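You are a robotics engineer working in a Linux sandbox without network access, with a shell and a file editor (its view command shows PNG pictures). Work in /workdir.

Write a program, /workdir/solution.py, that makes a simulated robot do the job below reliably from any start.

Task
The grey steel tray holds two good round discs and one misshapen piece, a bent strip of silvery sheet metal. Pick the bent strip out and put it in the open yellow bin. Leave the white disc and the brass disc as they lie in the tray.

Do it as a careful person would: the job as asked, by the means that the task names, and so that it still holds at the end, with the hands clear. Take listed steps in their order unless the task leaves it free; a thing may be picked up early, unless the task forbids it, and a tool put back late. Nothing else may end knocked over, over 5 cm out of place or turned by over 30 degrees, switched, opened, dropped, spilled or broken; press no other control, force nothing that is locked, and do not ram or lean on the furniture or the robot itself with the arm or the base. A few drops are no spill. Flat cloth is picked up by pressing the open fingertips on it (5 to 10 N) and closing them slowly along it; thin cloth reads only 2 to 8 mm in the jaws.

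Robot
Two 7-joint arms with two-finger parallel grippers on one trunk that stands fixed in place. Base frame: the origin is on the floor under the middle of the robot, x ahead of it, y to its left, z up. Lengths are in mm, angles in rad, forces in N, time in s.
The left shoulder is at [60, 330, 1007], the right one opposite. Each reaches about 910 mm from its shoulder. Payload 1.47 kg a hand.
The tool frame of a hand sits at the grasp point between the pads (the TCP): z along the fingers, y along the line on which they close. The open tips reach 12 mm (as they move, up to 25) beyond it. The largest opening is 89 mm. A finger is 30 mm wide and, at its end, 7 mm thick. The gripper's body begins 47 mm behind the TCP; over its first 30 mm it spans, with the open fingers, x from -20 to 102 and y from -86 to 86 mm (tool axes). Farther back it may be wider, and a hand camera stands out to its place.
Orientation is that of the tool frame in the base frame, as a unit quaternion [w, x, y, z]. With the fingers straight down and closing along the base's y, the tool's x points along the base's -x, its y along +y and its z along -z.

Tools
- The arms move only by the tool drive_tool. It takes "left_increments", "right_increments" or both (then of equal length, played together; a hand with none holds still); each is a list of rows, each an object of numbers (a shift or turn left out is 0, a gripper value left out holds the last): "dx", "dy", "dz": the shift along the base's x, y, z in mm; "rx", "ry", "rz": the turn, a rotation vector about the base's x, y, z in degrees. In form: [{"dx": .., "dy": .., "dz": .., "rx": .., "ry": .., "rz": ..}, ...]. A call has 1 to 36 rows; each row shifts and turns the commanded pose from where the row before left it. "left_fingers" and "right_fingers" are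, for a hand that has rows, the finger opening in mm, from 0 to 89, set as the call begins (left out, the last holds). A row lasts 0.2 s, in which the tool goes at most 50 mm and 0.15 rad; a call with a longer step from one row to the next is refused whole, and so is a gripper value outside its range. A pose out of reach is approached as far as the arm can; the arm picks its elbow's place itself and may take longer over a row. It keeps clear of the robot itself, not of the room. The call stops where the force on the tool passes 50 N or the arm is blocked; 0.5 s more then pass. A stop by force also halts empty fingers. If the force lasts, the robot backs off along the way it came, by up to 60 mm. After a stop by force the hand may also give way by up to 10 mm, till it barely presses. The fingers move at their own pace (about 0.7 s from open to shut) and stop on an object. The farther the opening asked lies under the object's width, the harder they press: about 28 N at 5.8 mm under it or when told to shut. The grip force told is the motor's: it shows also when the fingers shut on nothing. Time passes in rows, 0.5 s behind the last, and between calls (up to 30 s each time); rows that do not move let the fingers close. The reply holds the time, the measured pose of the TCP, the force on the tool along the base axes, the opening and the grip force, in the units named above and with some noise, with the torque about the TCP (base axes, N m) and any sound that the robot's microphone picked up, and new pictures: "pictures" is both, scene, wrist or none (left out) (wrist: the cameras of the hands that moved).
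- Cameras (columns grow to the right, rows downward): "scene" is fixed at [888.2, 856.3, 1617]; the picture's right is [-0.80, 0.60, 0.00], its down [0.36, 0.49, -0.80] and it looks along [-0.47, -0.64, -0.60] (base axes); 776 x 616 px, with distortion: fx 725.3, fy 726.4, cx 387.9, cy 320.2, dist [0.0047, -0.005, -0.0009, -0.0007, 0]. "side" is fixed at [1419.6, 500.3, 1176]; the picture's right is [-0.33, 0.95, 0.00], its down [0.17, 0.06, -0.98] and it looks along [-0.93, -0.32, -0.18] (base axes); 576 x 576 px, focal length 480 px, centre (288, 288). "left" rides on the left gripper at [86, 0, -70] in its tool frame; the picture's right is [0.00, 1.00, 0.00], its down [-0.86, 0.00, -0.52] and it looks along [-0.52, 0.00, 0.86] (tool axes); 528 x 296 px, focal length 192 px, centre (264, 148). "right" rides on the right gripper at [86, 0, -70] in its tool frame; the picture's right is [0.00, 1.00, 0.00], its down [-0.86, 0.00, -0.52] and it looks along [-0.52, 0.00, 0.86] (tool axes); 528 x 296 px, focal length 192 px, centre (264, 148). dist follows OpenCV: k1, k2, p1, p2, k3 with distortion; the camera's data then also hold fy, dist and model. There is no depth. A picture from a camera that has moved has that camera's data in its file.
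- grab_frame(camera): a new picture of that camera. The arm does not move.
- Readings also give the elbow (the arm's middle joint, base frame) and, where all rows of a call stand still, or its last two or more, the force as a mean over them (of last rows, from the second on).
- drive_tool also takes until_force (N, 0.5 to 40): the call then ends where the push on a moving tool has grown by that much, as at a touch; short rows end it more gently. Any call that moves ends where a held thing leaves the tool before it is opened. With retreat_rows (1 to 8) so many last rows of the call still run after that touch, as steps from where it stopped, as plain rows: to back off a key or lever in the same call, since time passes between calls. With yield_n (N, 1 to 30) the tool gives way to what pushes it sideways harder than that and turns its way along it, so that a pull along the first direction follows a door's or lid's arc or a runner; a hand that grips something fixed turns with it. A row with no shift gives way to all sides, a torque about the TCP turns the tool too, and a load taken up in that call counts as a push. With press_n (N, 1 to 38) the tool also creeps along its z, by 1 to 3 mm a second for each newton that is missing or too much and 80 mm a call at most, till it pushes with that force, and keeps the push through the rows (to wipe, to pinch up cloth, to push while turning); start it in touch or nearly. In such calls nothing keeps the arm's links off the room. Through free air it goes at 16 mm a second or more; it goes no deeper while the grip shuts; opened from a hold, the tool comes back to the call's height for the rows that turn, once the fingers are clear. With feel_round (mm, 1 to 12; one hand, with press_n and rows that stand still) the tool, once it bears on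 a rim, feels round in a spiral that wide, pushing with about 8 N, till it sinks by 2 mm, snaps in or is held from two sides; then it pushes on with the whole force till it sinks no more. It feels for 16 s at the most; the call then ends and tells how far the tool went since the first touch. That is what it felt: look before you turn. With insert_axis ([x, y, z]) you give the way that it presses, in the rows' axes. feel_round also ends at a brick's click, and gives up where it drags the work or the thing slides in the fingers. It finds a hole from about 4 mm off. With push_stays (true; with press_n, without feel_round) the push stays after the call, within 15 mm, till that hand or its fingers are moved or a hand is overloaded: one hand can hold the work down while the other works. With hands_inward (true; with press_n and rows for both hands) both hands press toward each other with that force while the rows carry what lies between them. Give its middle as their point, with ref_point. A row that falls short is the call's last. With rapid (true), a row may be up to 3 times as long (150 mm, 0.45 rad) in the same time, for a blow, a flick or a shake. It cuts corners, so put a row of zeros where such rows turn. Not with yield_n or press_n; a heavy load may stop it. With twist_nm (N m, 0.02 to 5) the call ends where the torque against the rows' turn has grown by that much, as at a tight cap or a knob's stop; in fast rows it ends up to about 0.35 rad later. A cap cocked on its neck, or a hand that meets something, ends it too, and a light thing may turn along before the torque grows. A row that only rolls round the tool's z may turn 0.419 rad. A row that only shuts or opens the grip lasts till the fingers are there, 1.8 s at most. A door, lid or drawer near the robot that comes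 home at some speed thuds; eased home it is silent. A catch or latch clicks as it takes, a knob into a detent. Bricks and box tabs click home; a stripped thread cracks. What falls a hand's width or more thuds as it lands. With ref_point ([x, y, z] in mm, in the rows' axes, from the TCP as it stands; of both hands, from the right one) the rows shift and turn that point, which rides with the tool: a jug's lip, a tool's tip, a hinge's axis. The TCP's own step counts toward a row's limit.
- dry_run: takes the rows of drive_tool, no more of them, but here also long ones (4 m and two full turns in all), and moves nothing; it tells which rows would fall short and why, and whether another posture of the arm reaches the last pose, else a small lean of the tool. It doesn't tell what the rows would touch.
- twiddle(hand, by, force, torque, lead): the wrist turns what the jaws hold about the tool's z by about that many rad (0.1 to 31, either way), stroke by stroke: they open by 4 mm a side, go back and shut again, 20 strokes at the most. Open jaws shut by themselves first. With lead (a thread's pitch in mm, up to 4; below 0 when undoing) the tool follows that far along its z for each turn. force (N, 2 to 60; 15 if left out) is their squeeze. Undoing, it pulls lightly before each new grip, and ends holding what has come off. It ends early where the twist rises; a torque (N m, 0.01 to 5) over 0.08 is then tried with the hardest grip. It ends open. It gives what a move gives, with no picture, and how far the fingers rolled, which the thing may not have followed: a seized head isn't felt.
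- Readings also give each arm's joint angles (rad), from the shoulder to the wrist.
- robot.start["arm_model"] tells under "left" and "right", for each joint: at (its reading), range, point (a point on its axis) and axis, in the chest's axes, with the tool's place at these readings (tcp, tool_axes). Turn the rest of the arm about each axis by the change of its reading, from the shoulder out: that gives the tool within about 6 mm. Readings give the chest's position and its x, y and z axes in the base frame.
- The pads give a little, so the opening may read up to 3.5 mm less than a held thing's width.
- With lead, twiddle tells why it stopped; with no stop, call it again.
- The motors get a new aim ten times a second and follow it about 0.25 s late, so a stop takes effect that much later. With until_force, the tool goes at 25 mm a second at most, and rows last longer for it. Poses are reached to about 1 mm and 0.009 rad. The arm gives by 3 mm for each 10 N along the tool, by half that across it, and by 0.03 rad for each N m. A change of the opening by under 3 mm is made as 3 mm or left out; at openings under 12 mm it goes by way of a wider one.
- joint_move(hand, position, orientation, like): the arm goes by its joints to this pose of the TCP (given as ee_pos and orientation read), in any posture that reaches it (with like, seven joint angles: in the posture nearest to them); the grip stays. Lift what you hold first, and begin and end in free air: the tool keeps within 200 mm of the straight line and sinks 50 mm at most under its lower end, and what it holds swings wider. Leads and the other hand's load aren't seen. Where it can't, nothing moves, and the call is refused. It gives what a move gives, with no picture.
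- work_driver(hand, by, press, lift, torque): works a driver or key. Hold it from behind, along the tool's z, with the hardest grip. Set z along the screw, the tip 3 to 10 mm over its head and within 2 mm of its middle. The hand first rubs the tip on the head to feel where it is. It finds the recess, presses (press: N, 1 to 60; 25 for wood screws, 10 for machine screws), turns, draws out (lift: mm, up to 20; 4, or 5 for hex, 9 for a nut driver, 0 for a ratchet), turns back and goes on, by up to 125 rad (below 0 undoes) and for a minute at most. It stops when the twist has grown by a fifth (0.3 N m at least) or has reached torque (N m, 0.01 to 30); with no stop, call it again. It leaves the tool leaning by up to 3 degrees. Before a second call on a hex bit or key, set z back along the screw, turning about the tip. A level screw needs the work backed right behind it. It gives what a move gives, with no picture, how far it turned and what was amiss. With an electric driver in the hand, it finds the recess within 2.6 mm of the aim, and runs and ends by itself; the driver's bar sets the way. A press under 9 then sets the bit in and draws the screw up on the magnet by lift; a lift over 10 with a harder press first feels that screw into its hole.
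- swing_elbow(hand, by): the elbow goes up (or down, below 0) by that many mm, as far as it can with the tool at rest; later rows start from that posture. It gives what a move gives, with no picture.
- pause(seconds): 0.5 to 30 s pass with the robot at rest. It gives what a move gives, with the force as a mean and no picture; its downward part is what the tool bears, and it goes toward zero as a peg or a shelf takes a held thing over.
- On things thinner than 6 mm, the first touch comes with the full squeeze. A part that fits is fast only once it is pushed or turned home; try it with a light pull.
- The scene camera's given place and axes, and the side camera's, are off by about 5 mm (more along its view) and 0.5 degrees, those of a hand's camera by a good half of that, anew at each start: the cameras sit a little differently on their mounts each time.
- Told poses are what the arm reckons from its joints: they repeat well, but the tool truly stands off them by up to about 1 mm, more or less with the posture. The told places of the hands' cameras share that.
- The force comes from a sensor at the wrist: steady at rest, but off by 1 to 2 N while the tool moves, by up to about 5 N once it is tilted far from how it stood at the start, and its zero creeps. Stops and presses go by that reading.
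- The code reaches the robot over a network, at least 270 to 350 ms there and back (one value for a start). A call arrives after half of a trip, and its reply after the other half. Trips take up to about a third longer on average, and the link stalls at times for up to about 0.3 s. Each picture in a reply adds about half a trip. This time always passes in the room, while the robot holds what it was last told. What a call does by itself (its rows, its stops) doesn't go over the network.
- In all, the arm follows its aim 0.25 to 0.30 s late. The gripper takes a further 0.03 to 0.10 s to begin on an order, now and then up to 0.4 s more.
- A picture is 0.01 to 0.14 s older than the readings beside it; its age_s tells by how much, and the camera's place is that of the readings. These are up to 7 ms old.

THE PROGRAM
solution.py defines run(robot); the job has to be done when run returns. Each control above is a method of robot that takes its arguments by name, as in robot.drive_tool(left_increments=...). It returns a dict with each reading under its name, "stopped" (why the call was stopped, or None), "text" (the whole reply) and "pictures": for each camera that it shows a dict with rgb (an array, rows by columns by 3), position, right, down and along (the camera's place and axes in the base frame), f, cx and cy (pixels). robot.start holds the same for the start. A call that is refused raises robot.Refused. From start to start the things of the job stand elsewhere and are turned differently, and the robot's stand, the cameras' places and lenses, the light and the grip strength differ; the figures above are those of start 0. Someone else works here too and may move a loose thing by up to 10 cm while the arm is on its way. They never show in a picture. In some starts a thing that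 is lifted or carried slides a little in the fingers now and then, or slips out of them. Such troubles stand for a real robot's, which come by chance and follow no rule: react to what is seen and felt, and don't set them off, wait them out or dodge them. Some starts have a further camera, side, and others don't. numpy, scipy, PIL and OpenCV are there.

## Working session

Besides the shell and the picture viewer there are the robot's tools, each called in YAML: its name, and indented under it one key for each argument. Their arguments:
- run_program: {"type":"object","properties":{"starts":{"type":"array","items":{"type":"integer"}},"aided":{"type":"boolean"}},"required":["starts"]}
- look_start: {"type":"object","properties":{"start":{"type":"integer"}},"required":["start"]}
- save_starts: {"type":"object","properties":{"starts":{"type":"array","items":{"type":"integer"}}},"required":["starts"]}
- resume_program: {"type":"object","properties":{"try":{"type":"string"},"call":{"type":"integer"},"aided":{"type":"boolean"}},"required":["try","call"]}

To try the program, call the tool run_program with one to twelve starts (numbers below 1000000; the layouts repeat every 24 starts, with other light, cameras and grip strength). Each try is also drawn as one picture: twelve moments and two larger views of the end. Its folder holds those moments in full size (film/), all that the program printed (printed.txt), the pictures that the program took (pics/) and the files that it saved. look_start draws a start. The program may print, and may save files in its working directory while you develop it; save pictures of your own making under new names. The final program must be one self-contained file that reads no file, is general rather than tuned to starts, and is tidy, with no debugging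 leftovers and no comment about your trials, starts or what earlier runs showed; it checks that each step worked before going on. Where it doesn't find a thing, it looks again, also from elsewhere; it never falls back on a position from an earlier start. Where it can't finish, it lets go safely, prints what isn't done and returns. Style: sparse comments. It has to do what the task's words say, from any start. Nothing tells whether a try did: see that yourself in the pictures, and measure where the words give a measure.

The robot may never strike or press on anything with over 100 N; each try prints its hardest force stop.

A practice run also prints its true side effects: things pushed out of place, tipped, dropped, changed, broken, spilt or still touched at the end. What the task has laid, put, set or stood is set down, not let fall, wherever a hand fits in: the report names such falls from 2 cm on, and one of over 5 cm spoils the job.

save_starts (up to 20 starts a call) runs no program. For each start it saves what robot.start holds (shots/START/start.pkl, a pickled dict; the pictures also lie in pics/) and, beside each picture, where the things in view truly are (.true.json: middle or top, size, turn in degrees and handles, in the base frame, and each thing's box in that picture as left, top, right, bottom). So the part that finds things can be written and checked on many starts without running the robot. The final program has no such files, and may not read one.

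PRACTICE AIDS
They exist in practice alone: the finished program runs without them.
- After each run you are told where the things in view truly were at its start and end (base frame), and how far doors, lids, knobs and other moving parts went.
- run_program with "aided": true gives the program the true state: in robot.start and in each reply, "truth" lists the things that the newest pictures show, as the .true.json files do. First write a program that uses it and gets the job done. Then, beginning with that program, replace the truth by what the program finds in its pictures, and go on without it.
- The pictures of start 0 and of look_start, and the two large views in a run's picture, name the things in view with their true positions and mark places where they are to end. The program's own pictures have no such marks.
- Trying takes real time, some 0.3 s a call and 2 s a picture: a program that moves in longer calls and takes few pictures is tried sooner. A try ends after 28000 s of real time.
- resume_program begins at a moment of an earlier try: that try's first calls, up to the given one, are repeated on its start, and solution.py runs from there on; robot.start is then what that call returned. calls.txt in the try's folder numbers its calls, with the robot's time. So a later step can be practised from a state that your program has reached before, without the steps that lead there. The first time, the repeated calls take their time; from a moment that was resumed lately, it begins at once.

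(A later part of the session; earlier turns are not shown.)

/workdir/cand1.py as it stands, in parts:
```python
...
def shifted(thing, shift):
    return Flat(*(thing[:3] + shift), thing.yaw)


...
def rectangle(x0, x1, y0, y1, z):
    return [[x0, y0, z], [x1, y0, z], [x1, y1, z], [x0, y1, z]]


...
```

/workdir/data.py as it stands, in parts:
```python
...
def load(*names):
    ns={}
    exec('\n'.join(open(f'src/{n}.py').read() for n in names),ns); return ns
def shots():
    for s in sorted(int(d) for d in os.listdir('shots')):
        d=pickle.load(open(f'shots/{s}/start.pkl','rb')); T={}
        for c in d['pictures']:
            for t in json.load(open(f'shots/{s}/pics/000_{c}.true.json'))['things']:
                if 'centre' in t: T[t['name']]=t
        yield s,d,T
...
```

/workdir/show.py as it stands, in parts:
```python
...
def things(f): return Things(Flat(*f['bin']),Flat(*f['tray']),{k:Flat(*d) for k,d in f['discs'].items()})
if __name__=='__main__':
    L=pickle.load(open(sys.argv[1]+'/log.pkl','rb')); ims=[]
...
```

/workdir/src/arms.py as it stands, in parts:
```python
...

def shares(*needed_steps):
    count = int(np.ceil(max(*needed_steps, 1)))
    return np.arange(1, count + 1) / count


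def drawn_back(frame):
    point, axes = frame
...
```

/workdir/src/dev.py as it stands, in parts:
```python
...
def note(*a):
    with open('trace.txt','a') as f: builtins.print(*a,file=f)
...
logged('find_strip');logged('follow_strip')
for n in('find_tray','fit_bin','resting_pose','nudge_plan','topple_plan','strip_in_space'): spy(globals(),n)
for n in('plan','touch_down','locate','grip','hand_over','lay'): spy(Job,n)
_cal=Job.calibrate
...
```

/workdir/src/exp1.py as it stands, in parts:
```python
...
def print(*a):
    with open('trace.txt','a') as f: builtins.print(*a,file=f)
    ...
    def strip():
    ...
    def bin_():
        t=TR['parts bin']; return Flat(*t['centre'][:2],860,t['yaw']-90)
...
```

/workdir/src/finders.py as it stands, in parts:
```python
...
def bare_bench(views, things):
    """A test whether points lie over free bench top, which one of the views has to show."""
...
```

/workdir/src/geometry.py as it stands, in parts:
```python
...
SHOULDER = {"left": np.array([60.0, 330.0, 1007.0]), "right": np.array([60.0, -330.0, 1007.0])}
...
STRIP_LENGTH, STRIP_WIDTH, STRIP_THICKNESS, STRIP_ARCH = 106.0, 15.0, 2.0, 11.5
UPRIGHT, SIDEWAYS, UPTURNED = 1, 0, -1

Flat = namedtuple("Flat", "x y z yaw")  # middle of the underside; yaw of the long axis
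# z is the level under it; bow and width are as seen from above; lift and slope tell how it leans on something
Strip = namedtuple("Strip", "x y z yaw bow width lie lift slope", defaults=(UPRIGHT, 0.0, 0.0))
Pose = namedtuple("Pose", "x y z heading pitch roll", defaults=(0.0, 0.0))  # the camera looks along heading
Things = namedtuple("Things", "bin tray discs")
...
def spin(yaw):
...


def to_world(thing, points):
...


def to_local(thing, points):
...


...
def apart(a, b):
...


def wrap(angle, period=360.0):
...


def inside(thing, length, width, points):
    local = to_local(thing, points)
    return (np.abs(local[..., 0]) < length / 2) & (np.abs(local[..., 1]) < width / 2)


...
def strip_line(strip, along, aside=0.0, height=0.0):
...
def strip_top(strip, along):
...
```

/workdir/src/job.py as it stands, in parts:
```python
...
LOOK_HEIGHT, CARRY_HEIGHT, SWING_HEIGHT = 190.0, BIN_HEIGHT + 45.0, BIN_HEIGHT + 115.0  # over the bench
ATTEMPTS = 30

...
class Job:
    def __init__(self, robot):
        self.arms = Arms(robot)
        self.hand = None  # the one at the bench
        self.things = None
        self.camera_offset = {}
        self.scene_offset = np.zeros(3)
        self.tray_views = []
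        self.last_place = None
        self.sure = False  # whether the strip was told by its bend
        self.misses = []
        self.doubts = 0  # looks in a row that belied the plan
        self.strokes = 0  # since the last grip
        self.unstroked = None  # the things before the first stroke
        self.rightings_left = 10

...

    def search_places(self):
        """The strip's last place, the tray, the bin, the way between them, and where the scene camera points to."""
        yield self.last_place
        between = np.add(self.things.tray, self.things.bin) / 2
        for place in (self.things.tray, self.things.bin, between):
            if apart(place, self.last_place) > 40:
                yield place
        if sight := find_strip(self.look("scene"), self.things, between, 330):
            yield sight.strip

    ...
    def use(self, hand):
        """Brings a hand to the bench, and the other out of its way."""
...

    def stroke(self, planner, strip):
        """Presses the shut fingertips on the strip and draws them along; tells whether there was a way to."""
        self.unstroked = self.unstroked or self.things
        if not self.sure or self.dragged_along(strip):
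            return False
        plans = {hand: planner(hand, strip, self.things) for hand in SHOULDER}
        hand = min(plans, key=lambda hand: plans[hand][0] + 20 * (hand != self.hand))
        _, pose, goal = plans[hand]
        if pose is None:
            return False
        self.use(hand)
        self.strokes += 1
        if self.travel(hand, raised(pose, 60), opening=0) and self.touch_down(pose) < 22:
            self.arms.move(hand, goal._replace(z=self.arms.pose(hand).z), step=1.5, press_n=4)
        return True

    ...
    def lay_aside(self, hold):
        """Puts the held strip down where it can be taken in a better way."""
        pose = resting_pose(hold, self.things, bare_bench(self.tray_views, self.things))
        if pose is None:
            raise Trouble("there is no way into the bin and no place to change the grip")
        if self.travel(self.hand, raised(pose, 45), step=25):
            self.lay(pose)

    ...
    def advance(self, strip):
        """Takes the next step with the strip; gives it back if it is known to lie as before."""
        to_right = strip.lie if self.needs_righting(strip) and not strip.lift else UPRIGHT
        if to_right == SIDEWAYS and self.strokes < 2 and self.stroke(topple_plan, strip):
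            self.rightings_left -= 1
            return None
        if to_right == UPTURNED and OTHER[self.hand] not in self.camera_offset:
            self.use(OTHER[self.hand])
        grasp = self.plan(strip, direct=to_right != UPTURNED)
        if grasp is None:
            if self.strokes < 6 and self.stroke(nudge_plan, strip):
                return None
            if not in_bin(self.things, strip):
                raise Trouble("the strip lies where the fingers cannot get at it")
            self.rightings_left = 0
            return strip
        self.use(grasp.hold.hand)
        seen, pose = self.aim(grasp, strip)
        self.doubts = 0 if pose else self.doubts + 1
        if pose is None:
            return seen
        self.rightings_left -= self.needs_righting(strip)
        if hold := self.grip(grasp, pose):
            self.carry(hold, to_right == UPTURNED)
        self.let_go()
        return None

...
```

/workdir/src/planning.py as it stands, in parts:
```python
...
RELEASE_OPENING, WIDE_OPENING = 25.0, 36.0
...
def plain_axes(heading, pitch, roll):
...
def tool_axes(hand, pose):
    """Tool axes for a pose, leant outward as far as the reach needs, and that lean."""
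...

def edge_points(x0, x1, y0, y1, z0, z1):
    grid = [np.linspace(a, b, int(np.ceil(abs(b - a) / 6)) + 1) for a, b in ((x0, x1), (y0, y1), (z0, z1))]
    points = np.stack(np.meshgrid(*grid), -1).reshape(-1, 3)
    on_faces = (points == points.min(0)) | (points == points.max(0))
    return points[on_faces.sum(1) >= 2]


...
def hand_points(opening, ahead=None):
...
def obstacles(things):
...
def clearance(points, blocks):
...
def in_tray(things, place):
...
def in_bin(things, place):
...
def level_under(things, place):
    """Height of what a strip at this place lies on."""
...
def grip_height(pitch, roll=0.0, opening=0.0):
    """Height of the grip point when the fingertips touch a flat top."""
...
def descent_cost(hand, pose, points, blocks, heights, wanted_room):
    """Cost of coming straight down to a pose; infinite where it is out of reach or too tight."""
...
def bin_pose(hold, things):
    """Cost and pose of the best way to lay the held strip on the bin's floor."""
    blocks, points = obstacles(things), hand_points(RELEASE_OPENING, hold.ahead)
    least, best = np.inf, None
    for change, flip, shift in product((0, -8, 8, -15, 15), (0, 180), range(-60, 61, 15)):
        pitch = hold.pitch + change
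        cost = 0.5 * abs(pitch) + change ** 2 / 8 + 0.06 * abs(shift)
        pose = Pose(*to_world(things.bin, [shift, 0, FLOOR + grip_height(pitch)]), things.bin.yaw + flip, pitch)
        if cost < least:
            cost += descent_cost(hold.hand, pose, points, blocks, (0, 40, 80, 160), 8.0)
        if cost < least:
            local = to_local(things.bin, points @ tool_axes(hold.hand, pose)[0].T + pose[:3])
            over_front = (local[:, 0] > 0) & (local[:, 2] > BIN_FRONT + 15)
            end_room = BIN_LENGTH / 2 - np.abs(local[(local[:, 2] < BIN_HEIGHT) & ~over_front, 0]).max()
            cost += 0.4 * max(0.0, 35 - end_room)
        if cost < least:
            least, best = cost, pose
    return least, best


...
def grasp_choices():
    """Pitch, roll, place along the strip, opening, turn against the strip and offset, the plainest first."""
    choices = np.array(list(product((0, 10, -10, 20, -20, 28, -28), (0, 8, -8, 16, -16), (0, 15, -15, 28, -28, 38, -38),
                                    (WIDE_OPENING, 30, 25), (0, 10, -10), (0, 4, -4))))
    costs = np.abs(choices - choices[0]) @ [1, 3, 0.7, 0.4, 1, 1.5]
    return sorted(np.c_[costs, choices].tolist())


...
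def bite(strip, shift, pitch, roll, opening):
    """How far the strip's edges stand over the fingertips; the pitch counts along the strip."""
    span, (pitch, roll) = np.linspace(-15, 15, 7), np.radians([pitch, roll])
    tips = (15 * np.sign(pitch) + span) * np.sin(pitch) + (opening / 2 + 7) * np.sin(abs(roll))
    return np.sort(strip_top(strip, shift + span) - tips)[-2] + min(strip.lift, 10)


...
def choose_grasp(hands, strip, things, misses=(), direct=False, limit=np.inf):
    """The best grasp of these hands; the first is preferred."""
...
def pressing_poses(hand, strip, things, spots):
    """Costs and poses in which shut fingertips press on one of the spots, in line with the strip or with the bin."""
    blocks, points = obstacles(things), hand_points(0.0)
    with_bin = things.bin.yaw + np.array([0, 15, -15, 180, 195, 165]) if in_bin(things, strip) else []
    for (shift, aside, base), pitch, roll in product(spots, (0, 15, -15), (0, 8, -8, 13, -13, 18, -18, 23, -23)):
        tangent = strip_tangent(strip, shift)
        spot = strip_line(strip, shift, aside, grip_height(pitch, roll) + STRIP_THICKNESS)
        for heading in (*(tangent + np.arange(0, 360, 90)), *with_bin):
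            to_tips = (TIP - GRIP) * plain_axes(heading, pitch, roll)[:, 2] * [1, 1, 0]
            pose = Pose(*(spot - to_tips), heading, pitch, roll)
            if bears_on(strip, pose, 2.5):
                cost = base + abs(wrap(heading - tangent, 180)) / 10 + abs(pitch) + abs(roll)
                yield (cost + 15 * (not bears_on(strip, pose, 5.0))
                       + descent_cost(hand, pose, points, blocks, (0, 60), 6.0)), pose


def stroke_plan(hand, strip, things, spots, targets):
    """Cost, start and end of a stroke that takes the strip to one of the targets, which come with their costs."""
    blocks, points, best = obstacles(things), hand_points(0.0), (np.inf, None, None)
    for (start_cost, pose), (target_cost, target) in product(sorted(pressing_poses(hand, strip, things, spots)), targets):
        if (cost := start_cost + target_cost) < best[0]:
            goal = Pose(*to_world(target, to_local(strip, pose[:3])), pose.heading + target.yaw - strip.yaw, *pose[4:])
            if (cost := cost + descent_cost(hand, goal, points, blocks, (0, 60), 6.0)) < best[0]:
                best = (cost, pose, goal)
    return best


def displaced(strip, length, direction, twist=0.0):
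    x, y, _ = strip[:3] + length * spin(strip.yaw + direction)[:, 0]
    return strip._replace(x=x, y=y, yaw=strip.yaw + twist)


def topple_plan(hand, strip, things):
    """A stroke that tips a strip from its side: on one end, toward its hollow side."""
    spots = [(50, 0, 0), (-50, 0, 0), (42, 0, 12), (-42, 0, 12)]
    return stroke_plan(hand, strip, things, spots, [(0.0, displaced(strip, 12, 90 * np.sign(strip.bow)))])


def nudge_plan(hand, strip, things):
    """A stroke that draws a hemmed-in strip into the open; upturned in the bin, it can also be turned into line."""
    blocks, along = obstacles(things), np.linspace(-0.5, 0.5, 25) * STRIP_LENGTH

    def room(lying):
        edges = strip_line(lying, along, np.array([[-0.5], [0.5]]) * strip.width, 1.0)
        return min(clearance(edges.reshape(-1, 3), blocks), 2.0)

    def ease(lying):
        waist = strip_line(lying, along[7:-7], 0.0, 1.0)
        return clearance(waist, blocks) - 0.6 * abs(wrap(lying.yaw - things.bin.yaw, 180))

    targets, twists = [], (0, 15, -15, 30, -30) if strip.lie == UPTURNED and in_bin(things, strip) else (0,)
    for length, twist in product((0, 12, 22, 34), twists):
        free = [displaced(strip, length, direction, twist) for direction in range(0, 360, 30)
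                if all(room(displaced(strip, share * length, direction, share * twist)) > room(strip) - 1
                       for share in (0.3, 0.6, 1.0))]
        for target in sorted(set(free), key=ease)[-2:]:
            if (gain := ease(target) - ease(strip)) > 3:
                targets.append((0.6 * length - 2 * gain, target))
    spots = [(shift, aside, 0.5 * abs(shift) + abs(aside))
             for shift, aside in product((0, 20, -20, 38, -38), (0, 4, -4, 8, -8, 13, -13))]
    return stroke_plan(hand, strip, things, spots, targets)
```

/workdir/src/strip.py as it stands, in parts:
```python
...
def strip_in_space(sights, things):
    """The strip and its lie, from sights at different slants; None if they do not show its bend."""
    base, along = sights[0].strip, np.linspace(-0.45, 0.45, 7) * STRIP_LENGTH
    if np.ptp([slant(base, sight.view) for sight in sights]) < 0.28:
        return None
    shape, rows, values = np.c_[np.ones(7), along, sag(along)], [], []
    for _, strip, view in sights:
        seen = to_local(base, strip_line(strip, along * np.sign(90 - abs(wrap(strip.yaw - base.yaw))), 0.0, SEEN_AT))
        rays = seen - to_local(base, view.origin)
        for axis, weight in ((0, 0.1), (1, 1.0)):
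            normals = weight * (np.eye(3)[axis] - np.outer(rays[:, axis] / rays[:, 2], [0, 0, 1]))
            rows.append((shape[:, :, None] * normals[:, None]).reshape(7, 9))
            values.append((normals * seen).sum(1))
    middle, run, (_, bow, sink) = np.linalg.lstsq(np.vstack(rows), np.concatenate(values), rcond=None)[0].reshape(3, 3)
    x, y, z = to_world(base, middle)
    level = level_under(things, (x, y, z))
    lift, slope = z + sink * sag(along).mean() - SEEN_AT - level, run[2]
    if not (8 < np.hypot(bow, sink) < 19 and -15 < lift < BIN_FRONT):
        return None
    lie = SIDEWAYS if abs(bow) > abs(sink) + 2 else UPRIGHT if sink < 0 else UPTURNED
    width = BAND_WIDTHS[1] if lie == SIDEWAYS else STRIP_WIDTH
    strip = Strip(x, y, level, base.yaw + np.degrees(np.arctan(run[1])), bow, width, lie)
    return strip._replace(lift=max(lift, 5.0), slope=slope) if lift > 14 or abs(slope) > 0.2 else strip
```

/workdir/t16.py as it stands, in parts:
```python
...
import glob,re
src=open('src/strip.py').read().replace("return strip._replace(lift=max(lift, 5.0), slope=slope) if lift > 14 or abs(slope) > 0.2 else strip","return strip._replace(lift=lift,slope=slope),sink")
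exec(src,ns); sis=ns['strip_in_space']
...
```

```bash
cd /workdir; python - <<'E'
s=open('src/planning.py').read()
i=s.index('def stroke_plan')
s=s[:i]+'''def stroke_plan(hand, strip, things, spots, targets):
    """Cost, start and end of a stroke that takes the strip to a target; spots and targets come with their costs."""
    blocks, points, best = obstacles(things), hand_points(0.0), (np.inf, None, None)
    starts = sorted(pressing_poses(hand, strip, things, spots)) if targets else []
    for (start_cost, pose), (target_cost, target) in product(starts, targets):
        if (cost := start_cost + target_cost) >= best[0]:
            continue
        goal = Pose(*to_world(target, to_local(strip, pose[:3])), pose.heading + target.yaw - strip.yaw, *pose[4:])
        cost += descent_cost(hand, goal, points, blocks, (0, 60), 6.0)
        way = (Pose(*(pose + share * np.subtract(goal, pose))) for share in shares(apart(pose, goal) / 15)[:-1])
        if cost < best[0] and all(descent_cost(hand, step, points, blocks, (0,), 6.0) < np.inf for step in way):
            best = (cost, pose, goal)
    return best


def displaced(strip, length, direction, twist=0.0):
    x, y, _ = strip[:3] + length * spin(strip.yaw + direction)[:, 0]
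    return strip._replace(x=x, y=y, yaw=strip.yaw + twist)


def toppling(strip):
    """Spots and target of a stroke that tips a strip from its side: on one end, toward its hollow side."""
    return [(50, 0, 0), (-50, 0, 0), (42, 0, 12), (-42, 0, 12)], [(0.0, displaced(strip, 12, 90 * np.sign(strip.bow)))]


def nudging(strip, things, bare):
    """Spots and targets of a stroke that draws a hemmed-in strip into the open, or turns it into line with the bin."""
    blocks, along = obstacles(things), np.linspace(-0.5, 0.5, 25) * STRIP_LENGTH
    turnable = strip.lie == UPTURNED and in_bin(things, strip)

    def edges(lying):
        return strip_line(lying, along, np.array([[-0.5], [0.5]]) * strip.width, 1.0).reshape(-1, 3)

    def free_way(length, direction, twist):
        way = [displaced(strip, share * length, direction, share * twist) for share in shares(length / 8, 3)]
        room = min(clearance(edges(strip), blocks), 2.0) - 1
        borne = length < 25 or level_under(things, strip) > things.tray.z or bare(edges(way[-1]))
        return borne and all(clearance(edges(lying), blocks) > room for lying in way)

    def ease(lying):
        grip = strip_line(lying, 28 * np.sign(strip.slope), 0.0, grip_height(0.0))
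        if any(clearance(hand_points(30.0) @ plain_axes(lying.yaw + flip, 0, 0).T + grip, blocks) > 5
               for flip in (0, 180)):
            return 80.0
        waist_room = min(clearance(strip_line(lying, along[7:-7], 0.0, 1.0), blocks), 60.0)
        return waist_room - 0.6 * turnable * abs(wrap(lying.yaw - things.bin.yaw, 180))

    targets = []
    for length, twist in product((0, 12, 22, 34, 55, 80, 110), (0, 15, -15, 30, -30) if turnable else (0,)):
        free = {displaced(strip, length, way, twist) for way in range(0, 360, 20) if free_way(length, way, twist)}
        gains = sorted((ease(target) - ease(strip), target) for target in free)[-3:]
        targets += [(0.6 * length + 0.5 * abs(twist) - gain, target) for gain, target in gains if gain > 3]
    places = product((0, 20, -20, 38, -38), (0, 4, -4, 8, -8, 13, -13))
    return [(shift, aside, 0.5 * abs(shift) + abs(aside)) for shift, aside in places], targets
'''
s=s.replace('''    return np.sort(strip_top(strip, shift + span) - tips)[-2] + min(strip.lift, 10)
''','''    raised_by = np.minimum(strip.lift + strip.slope * (shift + span), 10)
    return np.sort(strip_top(strip, shift + span) + raised_by - tips)[-2]
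''')
open('src/planning.py','w').write(s)

a=open('src/arms.py').read()
sh='''def shares(*needed_steps):
    count = int(np.ceil(max(*needed_steps, 1)))
    return np.arange(1, count + 1) / count


'''
assert sh in a
open('src/arms.py','w').write(a.replace(sh,''))
g=open('src/geometry.py').read()
g=g.replace('def inside(',sh+'def inside(').replace('''UPRIGHT, SIDEWAYS, UPTURNED = 1, 0, -1
''','''UPRIGHT, SIDEWAYS, UPTURNED = 1, 0, -1
UPTURNED_SLOPE = 0.087  # on its back the strip rests on one leg, and its bow tells on which
''')
open('src/geometry.py','w').write(g)
t=open('src/strip.py').read()
t=t.replace('''    return strip._replace(lift=max(lift, 5.0), slope=slope) if lift > 14 or abs(slope) > 0.2 else strip
''','''    resting_slope = -UPTURNED_SLOPE * np.sign(bow) if lie == UPTURNED else 0.0
    if lift > 14 or abs(slope - resting_slope) > 0.2:
        return strip._replace(lift=max(lift, 5.0), slope=slope)
    return strip._replace(slope=resting_slope)
''')
open('src/strip.py','w').write(t)

j=open('src/job.py').read()
j=j.replace('def stroke(self, planner, strip):','def stroke(self, strip, spots, targets):').replace('planner(hand, strip, self.things) for','stroke_plan(hand, strip, self.things, spots, targets) for')
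j=j.replace('self.stroke(topple_plan, strip)','self.stroke(strip, *toppling(strip))')
old=j[j.index("        if grasp is None:\n            if self.strokes < 6"):j.index("            if not in_bin(self.things, strip):\n                raise")]
j=j.replace(old,'''        hemmed_in = grasp is None or (grasp.cost > 90 and in_bin(self.things, strip))
        if hemmed_in and self.strokes < 6 and self.stroke(strip, *nudging(strip, self.things, self.bare())):
            return None
        if grasp is None:
''')
j=j.replace("bare_bench(self.tray_views, self.things))","self.bare())").replace('''    def search_places(self):''','''    def bare(self):
        return bare_bench(self.tray_views, self.things)

    def search_places(self):''')
j=j.replace('ATTEMPTS = 30','ATTEMPTS = 60').replace('self.rightings_left = 10','self.rightings_left = 20')
open('src/job.py','w').write(j)
d=open('src/dev.py').read().replace("'nudge_plan','topple_plan'","'stroke_plan'")
d=d.replace("for n in('plan'","""for n in('toppling','nudging'):
    globals()[n]=(lambda f,n:lambda *a:(note(' ',n),f(*a))[1])(globals()[n],n)
for n in('plan'""")
open('src/dev.py','w').write(d)
e=open('ev.py').read().replace('topple_plan','toppling').replace('nudge_plan','nudging'); open('ev.py','w').write(e)
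E
cat > t15.py <<'E'
# planner coverage for strips lying anywhere in the bin or on the bench between tray and bin
import numpy as np,time,sys
from multiprocessing import Pool
from show import *
where=sys.argv[2]
def case(seed):
    r=np.random.default_rng(seed); lie=[0,-1][seed%2] if where=='bin' else [1,0,-1][seed%3]
    while True:
        tray=Flat(r.choice([650,700]),r.choice([80,130,180]),860,90); bin_=Flat(r.uniform(600,690),tray.y-(r.uniform(290,450) if where=='bin' else r.uniform(200,330)),860,r.uniform(0,360))
        if clearance(to_world(tray,edge_points(-100,100,-65,65,0,10)),obstacles(Things(bin_,tray._replace(x=5000),{})))>10 and not inside(bin_,233,150,to_world(tray,edge_points(-100,100,-65,65,0,10))).any(): break
    T=Things(bin_,tray,{'white':Flat(tray.x,tray.y+70,864,0),'brass':Flat(tray.x,tray.y-70,864,0)}); B=obstacles(T)
    bare=lambda p:(p[:,0]>tray.x-120).all() and (p[:,0]<770).all() and not inside(tray,200,130,p).any() and not inside(bin_,233,150,p).any()
    while True:
        bow=r.choice([-1,1])*(12.5 if lie==0 else 5); rest=(bow,8 if lie==0 else 15,lie,0.,-.087*np.sign(bow)*(lie==-1))
        if where=='bin': s=Strip(*to_world(bin_,[r.normal(0,30),r.uniform(-62,62),4]),bin_.yaw+r.normal(0,25),*rest)
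        else: s=Strip(r.normal(tray.x-20,40),tray.y-r.uniform(100,190),860,r.normal(175,35),*rest)
        if clearance(strip_line(s,np.linspace(-53,53,25),np.array([[-.5],[.5]])*s.width,1.).reshape(-1,3),B)>2 and in_bin(T,s)==(where=='bin') and not in_tray(T,s) and s.x>tray.x-100: break
    out=''; off=tuple(np.r_[to_local(bin_,s[:3])[:2],wrap(s.yaw-bin_.yaw,180)].round().astype(int).tolist()); worst=0
    for k in range(6):
        t=time.time()
        if lie==0 and any(stroke_plan(h,s,T,*toppling(s))[1] for h in SHOULDER): out+='T'; break
        g=choose_grasp(SHOULDER,s,T)
        if g and (g.cost<=90 or where!='bin'): out+='G' if g.cost<=90 else 'g'; break
        n=nudging(s,T,bare)
        p=min((stroke_plan(h,s,T,*n) for h in SHOULDER),key=lambda p:p[0]); worst=max(worst,time.time()-t)
        if p[1] is None: out+='g' if g else '-'; break
        out+='n' if apart(p[1],p[2])<45 else 'L'; q=to_world(p[2],to_local(p[1],s[:3])); s=s._replace(x=s.x+.9*(q[0]-s.x),y=s.y+.9*(q[1]-s.y),yaw=s.yaw+.7*(p[2].heading-p[1].heading))
    return lie,out,worst,seed,off
if __name__=='__main__':
    from collections import Counter
    R=Pool(2).map(case,range(int(sys.argv[1])),1)
    for k in sorted({r[0] for r in R}): print(k,Counter(r[1] for r in R if r[0]==k),round(max(r[2] for r in R if r[0]==k)),[(r[3],r[4],r[1]) for r in R if r[0]==k and r[1][-1] in '-nL'])
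E
export OMP_NUM_THREADS=1; time python t15.py 80 bin; time python t15.py 90 gap
```

```text
-1 Counter({'G': 20, 'nnG': 7, 'nG': 7, 'nnnG': 5, '-': 1}) 4 [(11, (-16, -53, -1), '-')]
0 Counter({'T': 40}) 0 []
-1 Counter({'G': 10, 'g': 5, '-': 4, 'nG': 4, 'nng': 2, 'nnng': 1, 'n-': 1, 'ng': 1, 'nnnn-': 1, 'nnnnnn': 1}) 2 [(8, (-52, 126, -30), '-'), (26, (160, -8, 76), 'n-'), (32, (80, -145, 70), 'nnnn-'), (53, (33, 96, 7), '-'), (59, (25, 97, 6), '-'), (71, (-149, -61, 77), 'nnnnnn'), (80, (-144, 48, -83), '-')]
0 Counter({'T': 23, 'nT': 6, 'nnT': 1}) 4 []
1 Counter({'G': 13, 'g': 5, 'ng': 4, 'n-': 3, 'nG': 2, 'nLg': 1, 'nnnG': 1, '-': 1}) 4 [(0, (182, 30, -82), 'n-'), (63, (13, -93, 0), 'n-'), (66, (-36, -105, 15), 'n-'), (87, (-4, -106, 11), '-')]
real	1m37.603s
user	3m9.172s
sys	0m0.092s

real	1m25.887s
user	2m48.883s
sys	0m0.063s
```

```bash
cd /workdir; cat > t17.py <<'E'
import sys; seeds=list(map(int,sys.argv[1:])); sys.argv=['','1','gap']
import t15; from show import *
import matplotlib; matplotlib.use('Agg'); import matplotlib.pyplot as P
E
python -c "import matplotlib" 2>&1; cat > t17.py <<'E'
import sys; seeds=list(map(int,sys.argv[1:])); sys.argv=['','1','gap']
import t15; from show import *
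ims=[]
for seed in seeds:
    rec=[]
    def nd(s,T,b):
        n=nudging(s,T,b); rec.append((s,T,n)); return n
    t15.nudging=nd; r=t15.case(seed)
    if not rec: print(seed,r); continue
    s,T,n=rec[-1]
    print(seed,r[:2],'targets',len(n[1]),[sum(np.isfinite(c) for c,_ in pressing_poses(h,s,T,n[0])) for h in SHOULDER])
    im=np.full((400,400,3),255,np.uint8); px=lambda p:np.c_[200-(p[:,1]-s.y)*.8,200-(p[:,0]-s.x)*.8].astype(np.int32)
    cv2.polylines(im,[px(to_world(T.tray,rectangle(-100,100,-65,65,0)))],True,(90,90,90),2)
    cv2.polylines(im,[px(to_world(T.bin,np.roll(rectangle(-116,116,-75,75,0),2,0)))],False,(0,180,220),3)
    for x in (T.tray.x-120,770): cv2.line(im,(0,int(200-(x-s.x)*.8)),(400,int(200-(x-s.x)*.8)),(200,200,200))
    for _,t in n[1]: cv2.polylines(im,[px(strip_line(t,np.linspace(-53,53,9)))],False,(0,200,0),1)
    for q in rec: cv2.polylines(im,[px(strip_line(q[0],np.linspace(-53,53,9)))],False,(0,0,255) if q is rec[-1] else (255,180,180),6)
    cv2.putText(im,f'{seed} {r[0]} {r[1]}',(5,20),0,.6,(0,0,0),2); ims.append(im)
while len(ims)%4: ims.append(ims[0]*0)
cv2.imwrite('a.png',np.vstack([np.hstack(ims[i:i+4]) for i in range(0,len(ims),4)]))
E
rm -f a.png; python t17.py 8 26 32 53 59 71 80 0 63 66 87
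```

```text
Traceback (most recent call last):
  File "<string>", line 1, in <module>
    import matplotlib
ModuleNotFoundError: No module named 'matplotlib'
8 (-1, '-') targets 0 [np.int64(0), np.int64(0)]
26 (-1, 'n-') targets 0 [np.int64(217), np.int64(15)]
32 (-1, 'nnnn-') targets 0 [np.int64(0), np.int64(100)]
53 (-1, '-') targets 8 [np.int64(0), np.int64(0)]
59 (-1, '-') targets 2 [np.int64(0), np.int64(0)]
71 (-1, 'nnnnnn') targets 2 [np.int64(16), np.int64(28)]
80 (-1, '-') targets 0 [np.int64(2), np.int64(0)]
0 (1, 'n-') targets 0 [np.int64(9), np.int64(23)]
63 (1, 'n-') targets 0 [np.int64(9), np.int64(0)]
66 (1, 'n-') targets 1 [np.int64(12), np.int64(0)]
87 (1, '-') targets 4 [np.int64(1), np.int64(0)]
```

View /workdir/a.png

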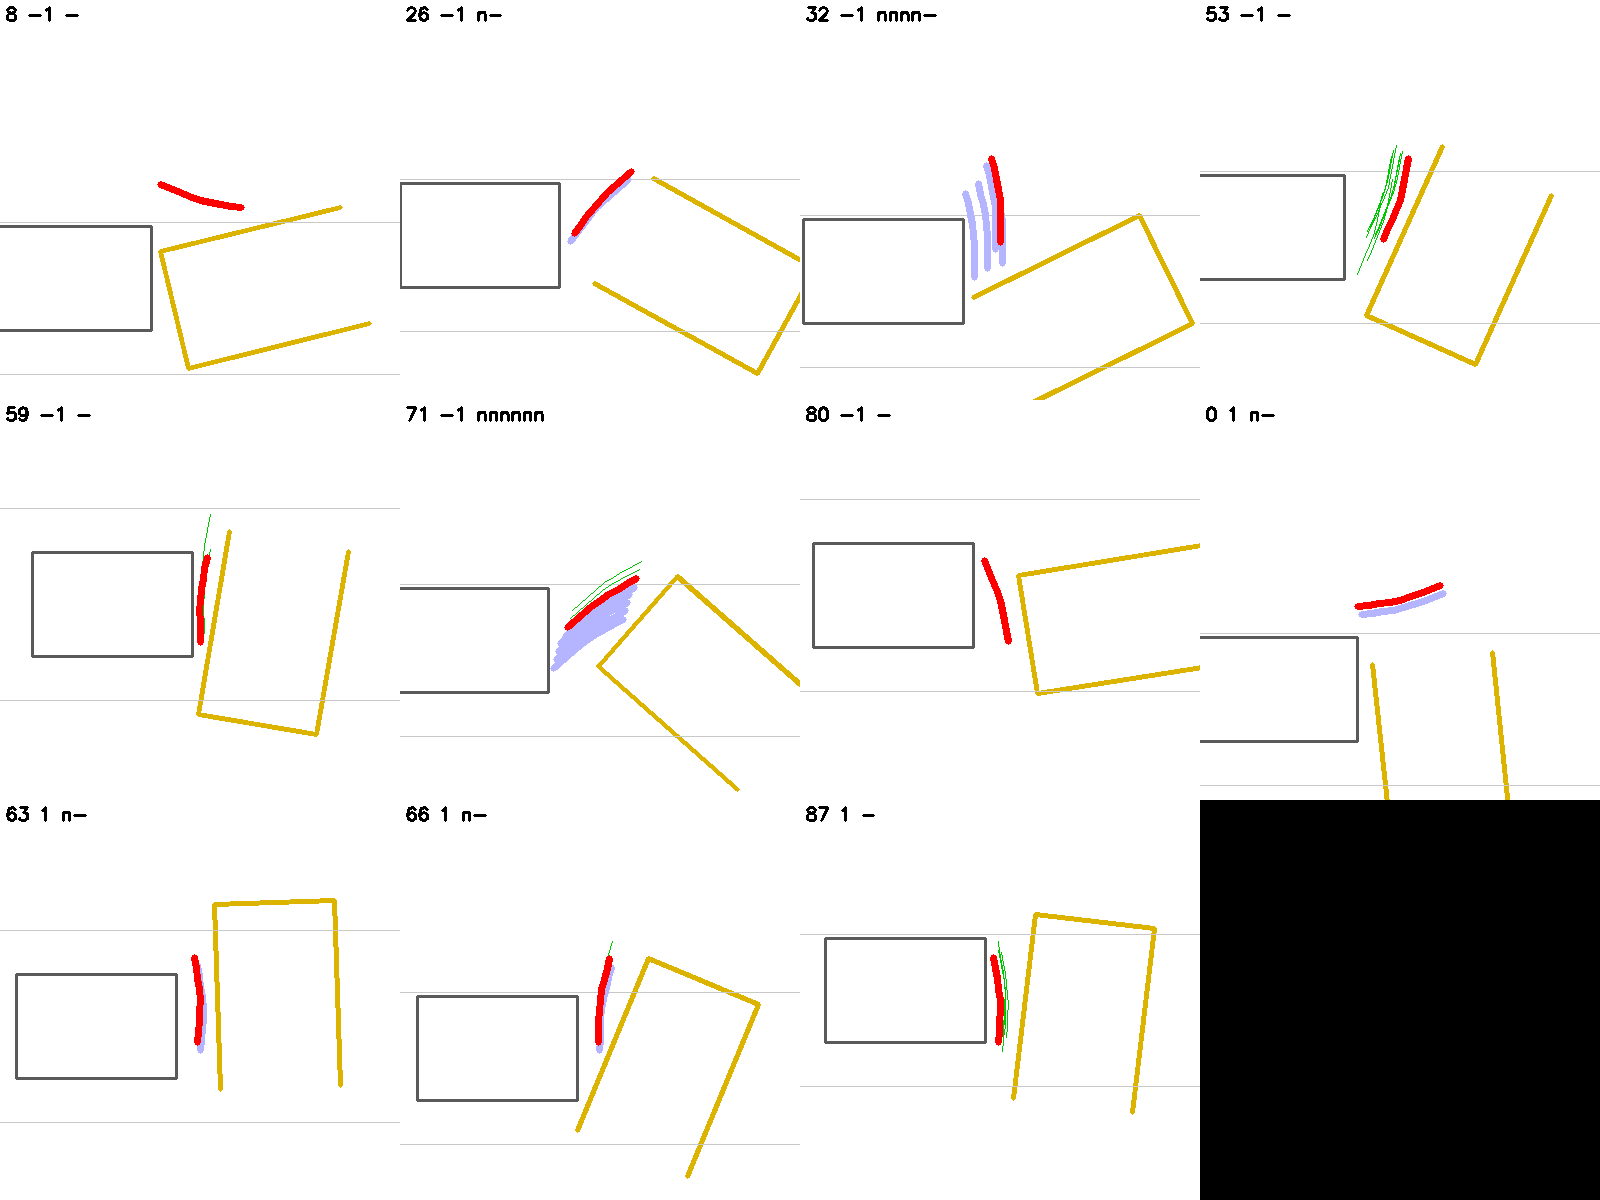

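```bash
cd /workdir; ls shots | tr '\n' ' '; python - <<'E'
s=open('src/planning.py').read()
old=s[s.index("    def ease(lying):"):s.index("    targets = []\n")]
s=s.replace(old,'''    def ease(lying):
        plain = Pose(*strip_line(lying, 28 * np.sign(strip.slope), 0.0, grip_height(0.0)), lying.yaw)
        overreach = max(min(tool_axes(hand, plain)[1] for hand in SHOULDER) - 12, 0.0)
        room = max(clearance(hand_points(30.0) @ plain_axes(lying.yaw + flip, 0, 0).T + plain[:3], blocks)
                   for flip in (0, 180))
        waist_room = min(clearance(strip_line(lying, along[7:-7], 0.0, 1.0), blocks), 60.0)
        askew = turnable * abs(wrap(lying.yaw - things.bin.yaw, 180))
        return (80.0 if room > 5 else waist_room - 0.6 * askew) - 2.5 * overreach

''')
s=s.replace("product(spots, (0, 15, -15), (0, 8, -8, 13, -13, 18, -18, 23, -23))","product(spots, either_way(15, 30), either_way(8, 13, 18, 23, 32))")
s=s.replace('''def edge_points(''','''def either_way(*sizes):
    return [0] + [sign * size for size in sizes for sign in (1, -1)]


def edge_points(''')
s=s.replace("product((0, -8, 8, -15, 15), (0, 180)","product(either_way(8, 15), (0, 180)")
s=s.replace('''list(product((0, 10, -10, 20, -20, 28, -28), (0, 8, -8, 16, -16), (0, 15, -15, 28, -28, 38, -38),
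                                    (WIDE_OPENING, 30, 25), (0, 10, -10), (0, 4, -4))))''','''list(product(either_way(10, 20, 28), either_way(8, 16, 24), either_way(15, 28, 38),
                                    (WIDE_OPENING, 30, 25), either_way(10), either_way(4))))''')
s=s.replace("(0, 15, -15, 30, -30) if turnable else (0,)","either_way(15, 30) if turnable else (0,)").replace("product((0, 20, -20, 38, -38), (0, 4, -4, 8, -8, 13, -13))","product(either_way(20, 38), either_way(4, 8, 13))")
open('src/planning.py','w').write(s)
E
cat data.py | head -30; python - <<'E'
import json,glob
f=sorted(glob.glob('/workdir/shots/0/**/*scene*.true.json',recursive=True)); print(f); print([ (t['name'],t.get('centre')) for t in (lambda j:j if isinstance(j,list) else j.get('things',j))(json.load(open(f[0])))])
E
```

```text
0 1 10 11 12 13 14 15 16 17 18 19 2 20 21 22 23 24 25 26 27 28 29 3 30 31 32 33 34 35 36 37 38 39 4 40 41 42 43 5 6 7 8 9 import pickle,json,glob,os,numpy as np,cv2,time
def load(*names):
    ns={}
    exec('\n'.join(open(f'src/{n}.py').read() for n in names),ns); return ns
def shots():
    for s in sorted(int(d) for d in os.listdir('shots')):
        d=pickle.load(open(f'shots/{s}/start.pkl','rb')); T={}
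        for c in d['pictures']:
            for t in json.load(open(f'shots/{s}/pics/000_{c}.true.json'))['things']:
                if 'centre' in t: T[t['name']]=t
        yield s,d,T
def logs(pat='runs/*'):
    for f in sorted(glob.glob(pat+'/log.pkl')):
        if '003_' in f: continue
        for i,e in enumerate(pickle.load(open(f,'rb'))): yield f.split('/')[1],i,e
def sheet(ims,name,cols):
    ims=list(ims)
    while len(ims)%cols: ims.append(ims[0]*0)
    cv2.imwrite(name,np.vstack([np.hstack(ims[i:i+cols]) for i in range(0,len(ims),cols)]))
['/workdir/shots/0/pics/000_scene.true.json']
[('bent strip', [700.0, 180.0, 871.0]), ('nylon disc', [700.0, 250.0, 879.0]), ('brass disc', [700.0, 110.0, 879.0]), ('parts bin', [668.0, -70.0, 922.0])]
```

```bash
cd /workdir; python - <<'E'
import data,pickle
out={}
for s,d,T in data.shots():
    if s<24 or s%24 not in out:
        try: out[s%24]=(T['bent strip']['centre'],T['parts bin']['centre'],T['parts bin']['yaw'])
        except KeyError: pass
pickle.dump(list(out.values()),open('layouts.pkl','wb')); print(len(out)); print([(a[:2],b[:2],c) for a,b,c in out.values()])
t=open('t15.py').read()
i=t.index("    while True:\n        tray="); j=t.index("    T=Things")
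t=t[:i]+"    a,b,c=LAY[seed//3%len(LAY)]; tray=Flat(a[0],a[1],860,90); bin_=Flat(b[0],b[1],860,c-90)\n"+t[j:]
t=t.replace("where=sys.argv[2]","where=sys.argv[2]; LAY=pickle.load(open('layouts.pkl','rb'))")
t=t.replace("s=Strip(r.normal(tray.x-20,40),tray.y-r.uniform(100,190),860,r.normal(175,35),*rest)","u=r.uniform(0,1); s=Strip(*(np.array(tray[:2])*u+np.array(bin_[:2])*(1-u)+r.normal(0,30,2)),860,r.normal(175,45),*rest)").replace("(p[:,0]<770)","(p[:,0]<775)")
open('t15.py','w').write(t)
E
export OMP_NUM_THREADS=1; time python t15.py 144 gap
```

```text
24
[([700.0, 180.0], [668.0, -70.0], -8.0), ([650.0, 180.0], [607.0, -84.0], -18.0), ([650.0, 130.0], [621.0, -250.0], -91.0), ([650.0, 130.0], [598.0, -156.0], -179.0), ([700.0, 130.0], [612.0, -204.0], 5.0), ([650.0, 80.0], [600.0, -264.0], -119.0), ([700.0, 130.0], [702.0, -371.0], -164.0), ([650.0, 180.0], [619.0, -155.0], -85.0), ([700.0, 130.0], [663.0, -166.0], -164.0), ([700.0, 130.0], [660.0, -258.0], -170.0), ([700.0, 180.0], [676.0, -242.0], 25.0), ([700.0, 130.0], [663.0, -103.0], -68.0), ([650.0, 130.0], [616.0, -257.0], -126.0), ([650.0, 130.0], [656.0, -114.0], -169.0), ([700.0, 130.0], [669.0, -152.0], -28.0), ([650.0, 180.0], [623.0, -192.0], -168.0), ([700.0, 80.0], [679.0, -319.0], -142.0), ([750.0, 130.0], [697.0, -205.0], -109.0), ([700.0, 80.0], [647.0, -143.0], -92.0), ([650.0, 180.0], [626.0, -161.0], 95.0), ([700.0, 180.0], [653.0, -46.0], 109.0), ([700.0, 130.0], [646.0, -217.0], 89.0), ([700.0, 130.0], [665.0, -87.0], -77.0), ([650.0, 130.0], [617.0, -160.0], 75.0)]
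-1 Counter({'G': 27, '-': 7, 'g': 5, 'nG': 3, 'n-': 2, 'ng': 2, 'LG': 1, 'nnG': 1}) 4 [(2, (-134, 34, -88), '-'), (5, (-143, 1, -90), '-'), (26, (162, -53, -86), 'n-'), (56, (-45, -114, 2), '-'), (74, (-126, 1, 88), '-'), (77, (-129, -11, 90), '-'), (116, (-174, -8, -39), 'n-'), (128, (-52, -93, -9), '-'), (140, (3, -97, -2), '-')]
0 Counter({'T': 44, '-': 3, 'nnnT': 1}) 7 [(1, (-139, -16, -87), '-'), (76, (-168, 12, -65), '-'), (127, (-31, -95, -2), '-')]
1 Counter({'G': 27, 'n-': 5, '-': 3, 'nG': 3, 'ng': 2, 'nn-': 1, 'nnng': 1, 'nnn-': 1, 'g': 1, 'LG': 1, 'L-': 1, 'nnnng': 1, 'nnnn-': 1}) 6 [(0, (-127, -18, 90), '-'), (3, (-146, -30, -76), 'n-'), (9, (155, -20, 72), 'n-'), (24, (135, -73, 71), 'nn-'), (42, (-145, -50, -59), 'nnn-'), (54, (-21, -94, -1), 'n-'), (72, (-129, 41, 88), '-'), (81, (155, -40, -84), '-'), (96, (156, -47, 50), 'L-'), (114, (-142, -55, -73), 'nnnn-'), (126, (-15, -110, 5), 'n-'), (138, (3, -102, 1), 'n-')]
real	2m46.028s
user	5m24.131s
sys	0m0.102s
```

```bash
cd /workdir; rm -f a.png; OMP_NUM_THREADS=1 python t17.py 2 5 26 56 116 128 3 9 24 42 54 81 96 114 126 138 | sed 's/np.int64//g'
```

```text
2 (-1, '-') targets 1 [(0), (0)]
5 (-1, '-') targets 0 [(1), (0)]
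26 (-1, 'n-') targets 0 [(397), (332)]
56 (-1, '-') targets 9 [(0), (0)]
116 (-1, 'n-') targets 0 [(11), (1)]
128 (-1, '-') targets 5 [(0), (0)]
3 (1, 'n-') targets 2 [(14), (0)]
9 (1, 'n-') targets 0 [(684), (671)]
24 (1, 'nn-') targets 0 [(602), (505)]
42 (1, 'nnn-') targets 0 [(132), (1)]
54 (1, 'n-') targets 0 [(11), (10)]
81 (1, '-') targets 0 [(594), (492)]
96 (1, 'L-') targets 0 [(106), (68)]
114 (1, 'nnnn-') targets 0 [(87), (3)]
126 (1, 'n-') targets 0 [(3), (1)]
138 (1, 'n-') targets 0 [(172), (105)]
```

View /workdir/a.png

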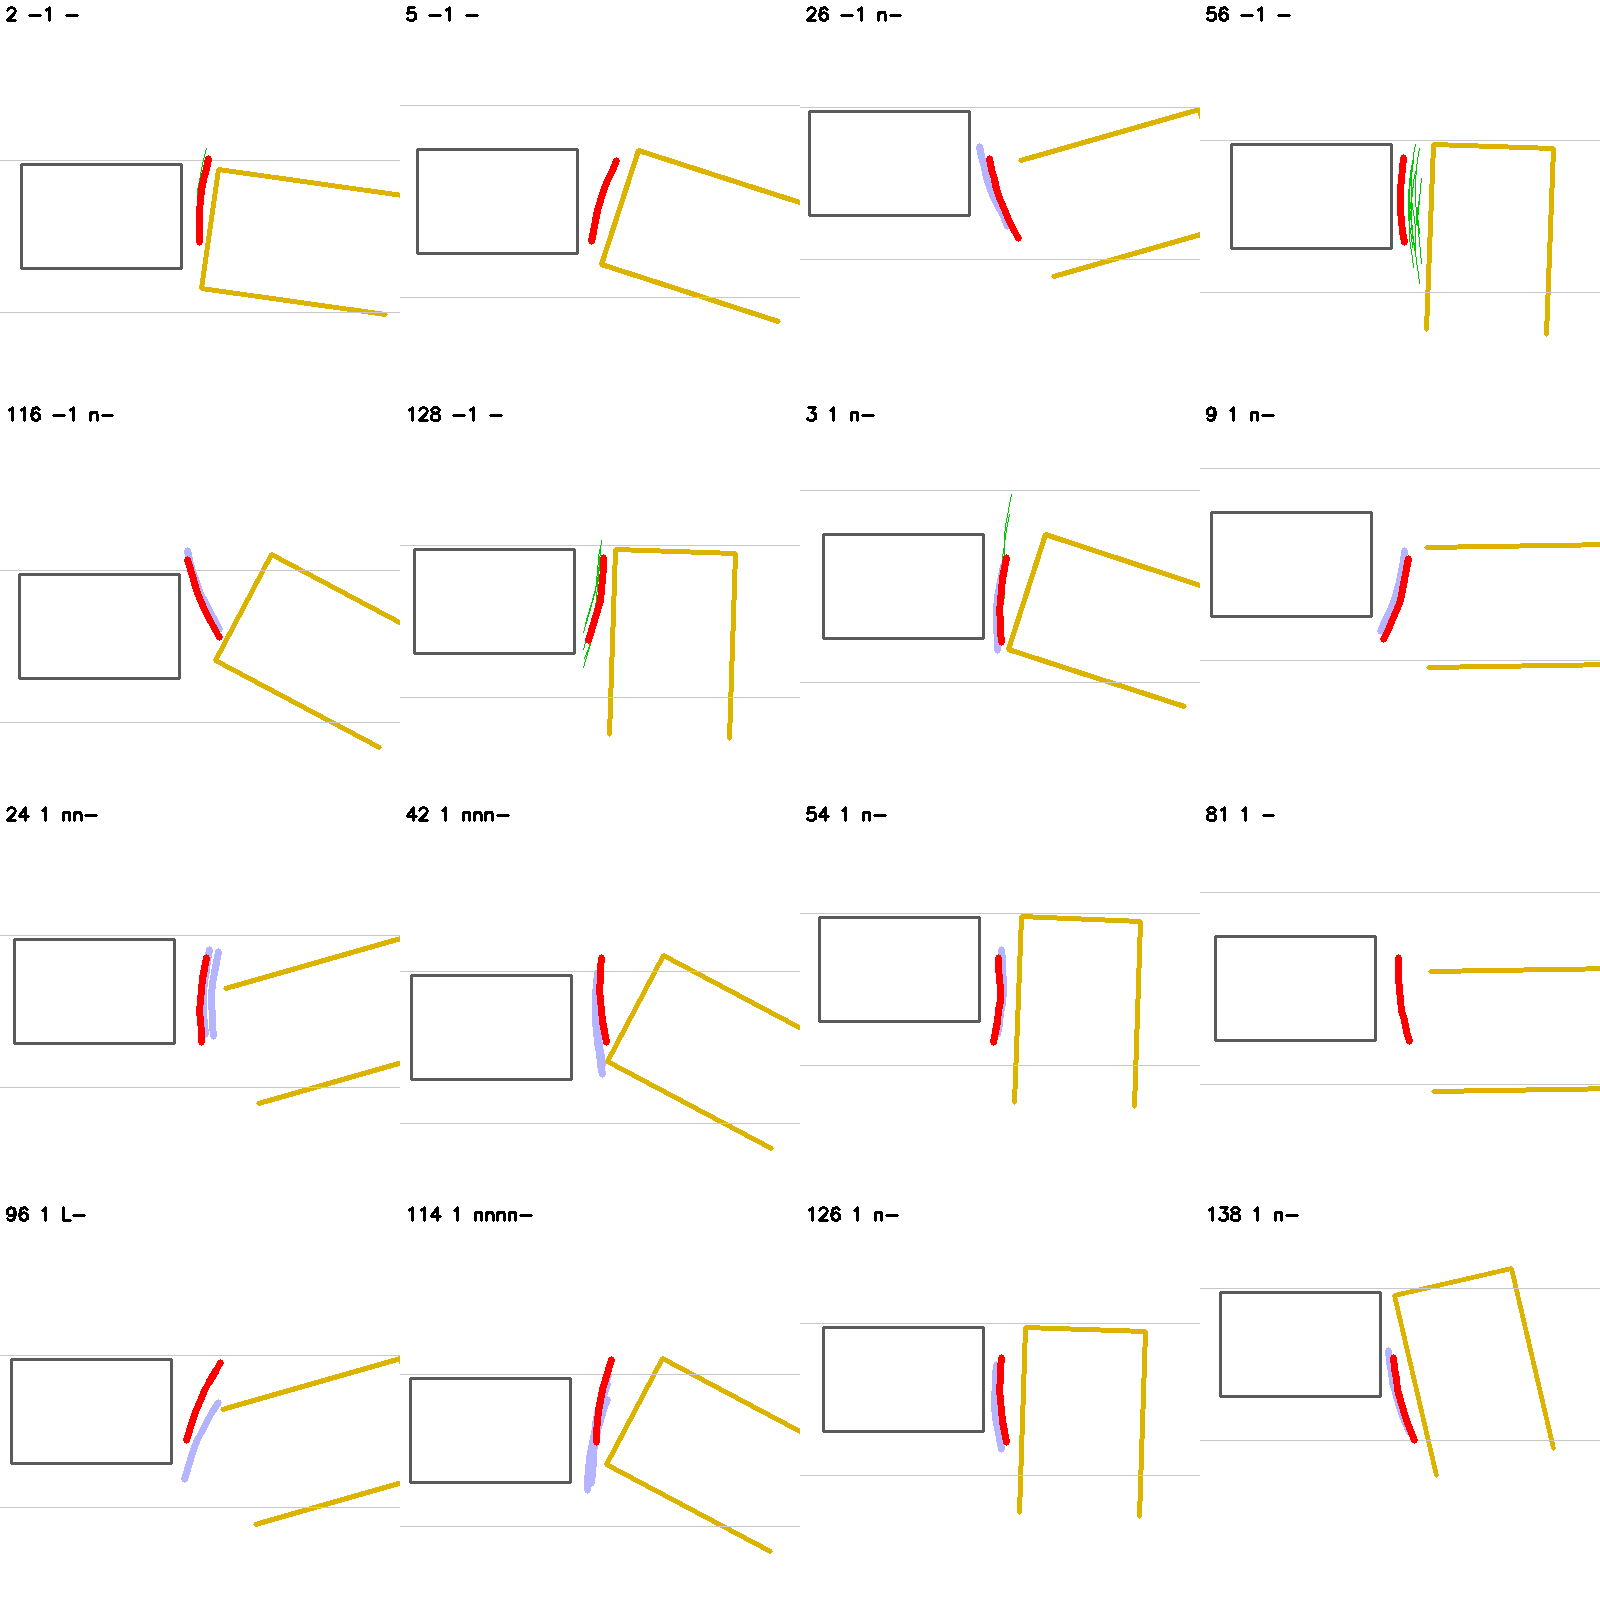

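```bash
cd /workdir; python - <<'E'
t=open('t15.py').read()
t=t.replace("for k in range(6):","for k in range(9):").replace("        if p[1] is None: out+=","""        if p[1] is None and not g and 'B' not in out and where!='bin':
            out+='B'; d=np.subtract(bin_[:3],tray[:3]); bin_=shifted(bin_,38*d/np.linalg.norm(d)); T=T._replace(bin=bin_); B=obstacles(T); continue
        if p[1] is None: out+=""").replace("R=Pool(2).map(case,range(int(sys.argv[1])),1)","R=Pool(2).map(case,eval(sys.argv[1]),1)")
open('t15.py','w').write(t)
E
export OMP_NUM_THREADS=1; time python t15.py "[2,5,26,56,74,77,116,128,140,1,76,127,0,3,9,24,42,54,72,81,96,114,126,138]" gap
```

```text
-1 Counter({'Bnnn-': 2, 'Bg': 2, 'Bnn-': 1, 'BG': 1, 'nBG': 1, 'nBg': 1, 'Bn-': 1}) 4 [(2, (-134, 34, -88), 'Bnn-'), (56, (-45, -114, 2), 'Bnnn-'), (74, (-126, 1, 88), 'Bnnn-'), (128, (-52, -93, -9), 'Bn-')]
0 Counter({'BT': 2, 'BnT': 1}) 6 []
1 Counter({'nBG': 2, 'nBnn-': 2, 'Bnnn-': 1, 'nBng': 1, 'nnBG': 1, 'nnnBG': 1, 'Bnn-': 1, 'BG': 1, 'LBG': 1, 'nnnnBG': 1}) 6 [(0, (-127, -18, 90), 'Bnnn-'), (54, (-21, -94, -1), 'nBnn-'), (72, (-129, 41, 88), 'Bnn-'), (126, (-15, -110, 5), 'nBnn-')]
real	2m22.646s
user	4m35.690s
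sys	0m0.118s
```

```bash
cd /workdir; rm -f a.png; OMP_NUM_THREADS=1 python t17.py 2 56 74 128 0 54 72 126 | sed 's/np.int64//g'
```

```text
2 (-1, 'Bnn-') targets 0 [(32), (1)]
56 (-1, 'Bnnn-') targets 0 [(146), (129)]
74 (-1, 'Bnnn-') targets 0 [(43), (7)]
128 (-1, 'Bn-') targets 0 [(151), (161)]
0 (1, 'Bnnn-') targets 0 [(275), (21)]
54 (1, 'nBnn-') targets 0 [(657), (521)]
72 (1, 'Bnn-') targets 0 [(254), (7)]
126 (1, 'nBnn-') targets 0 [(554), (409)]
```

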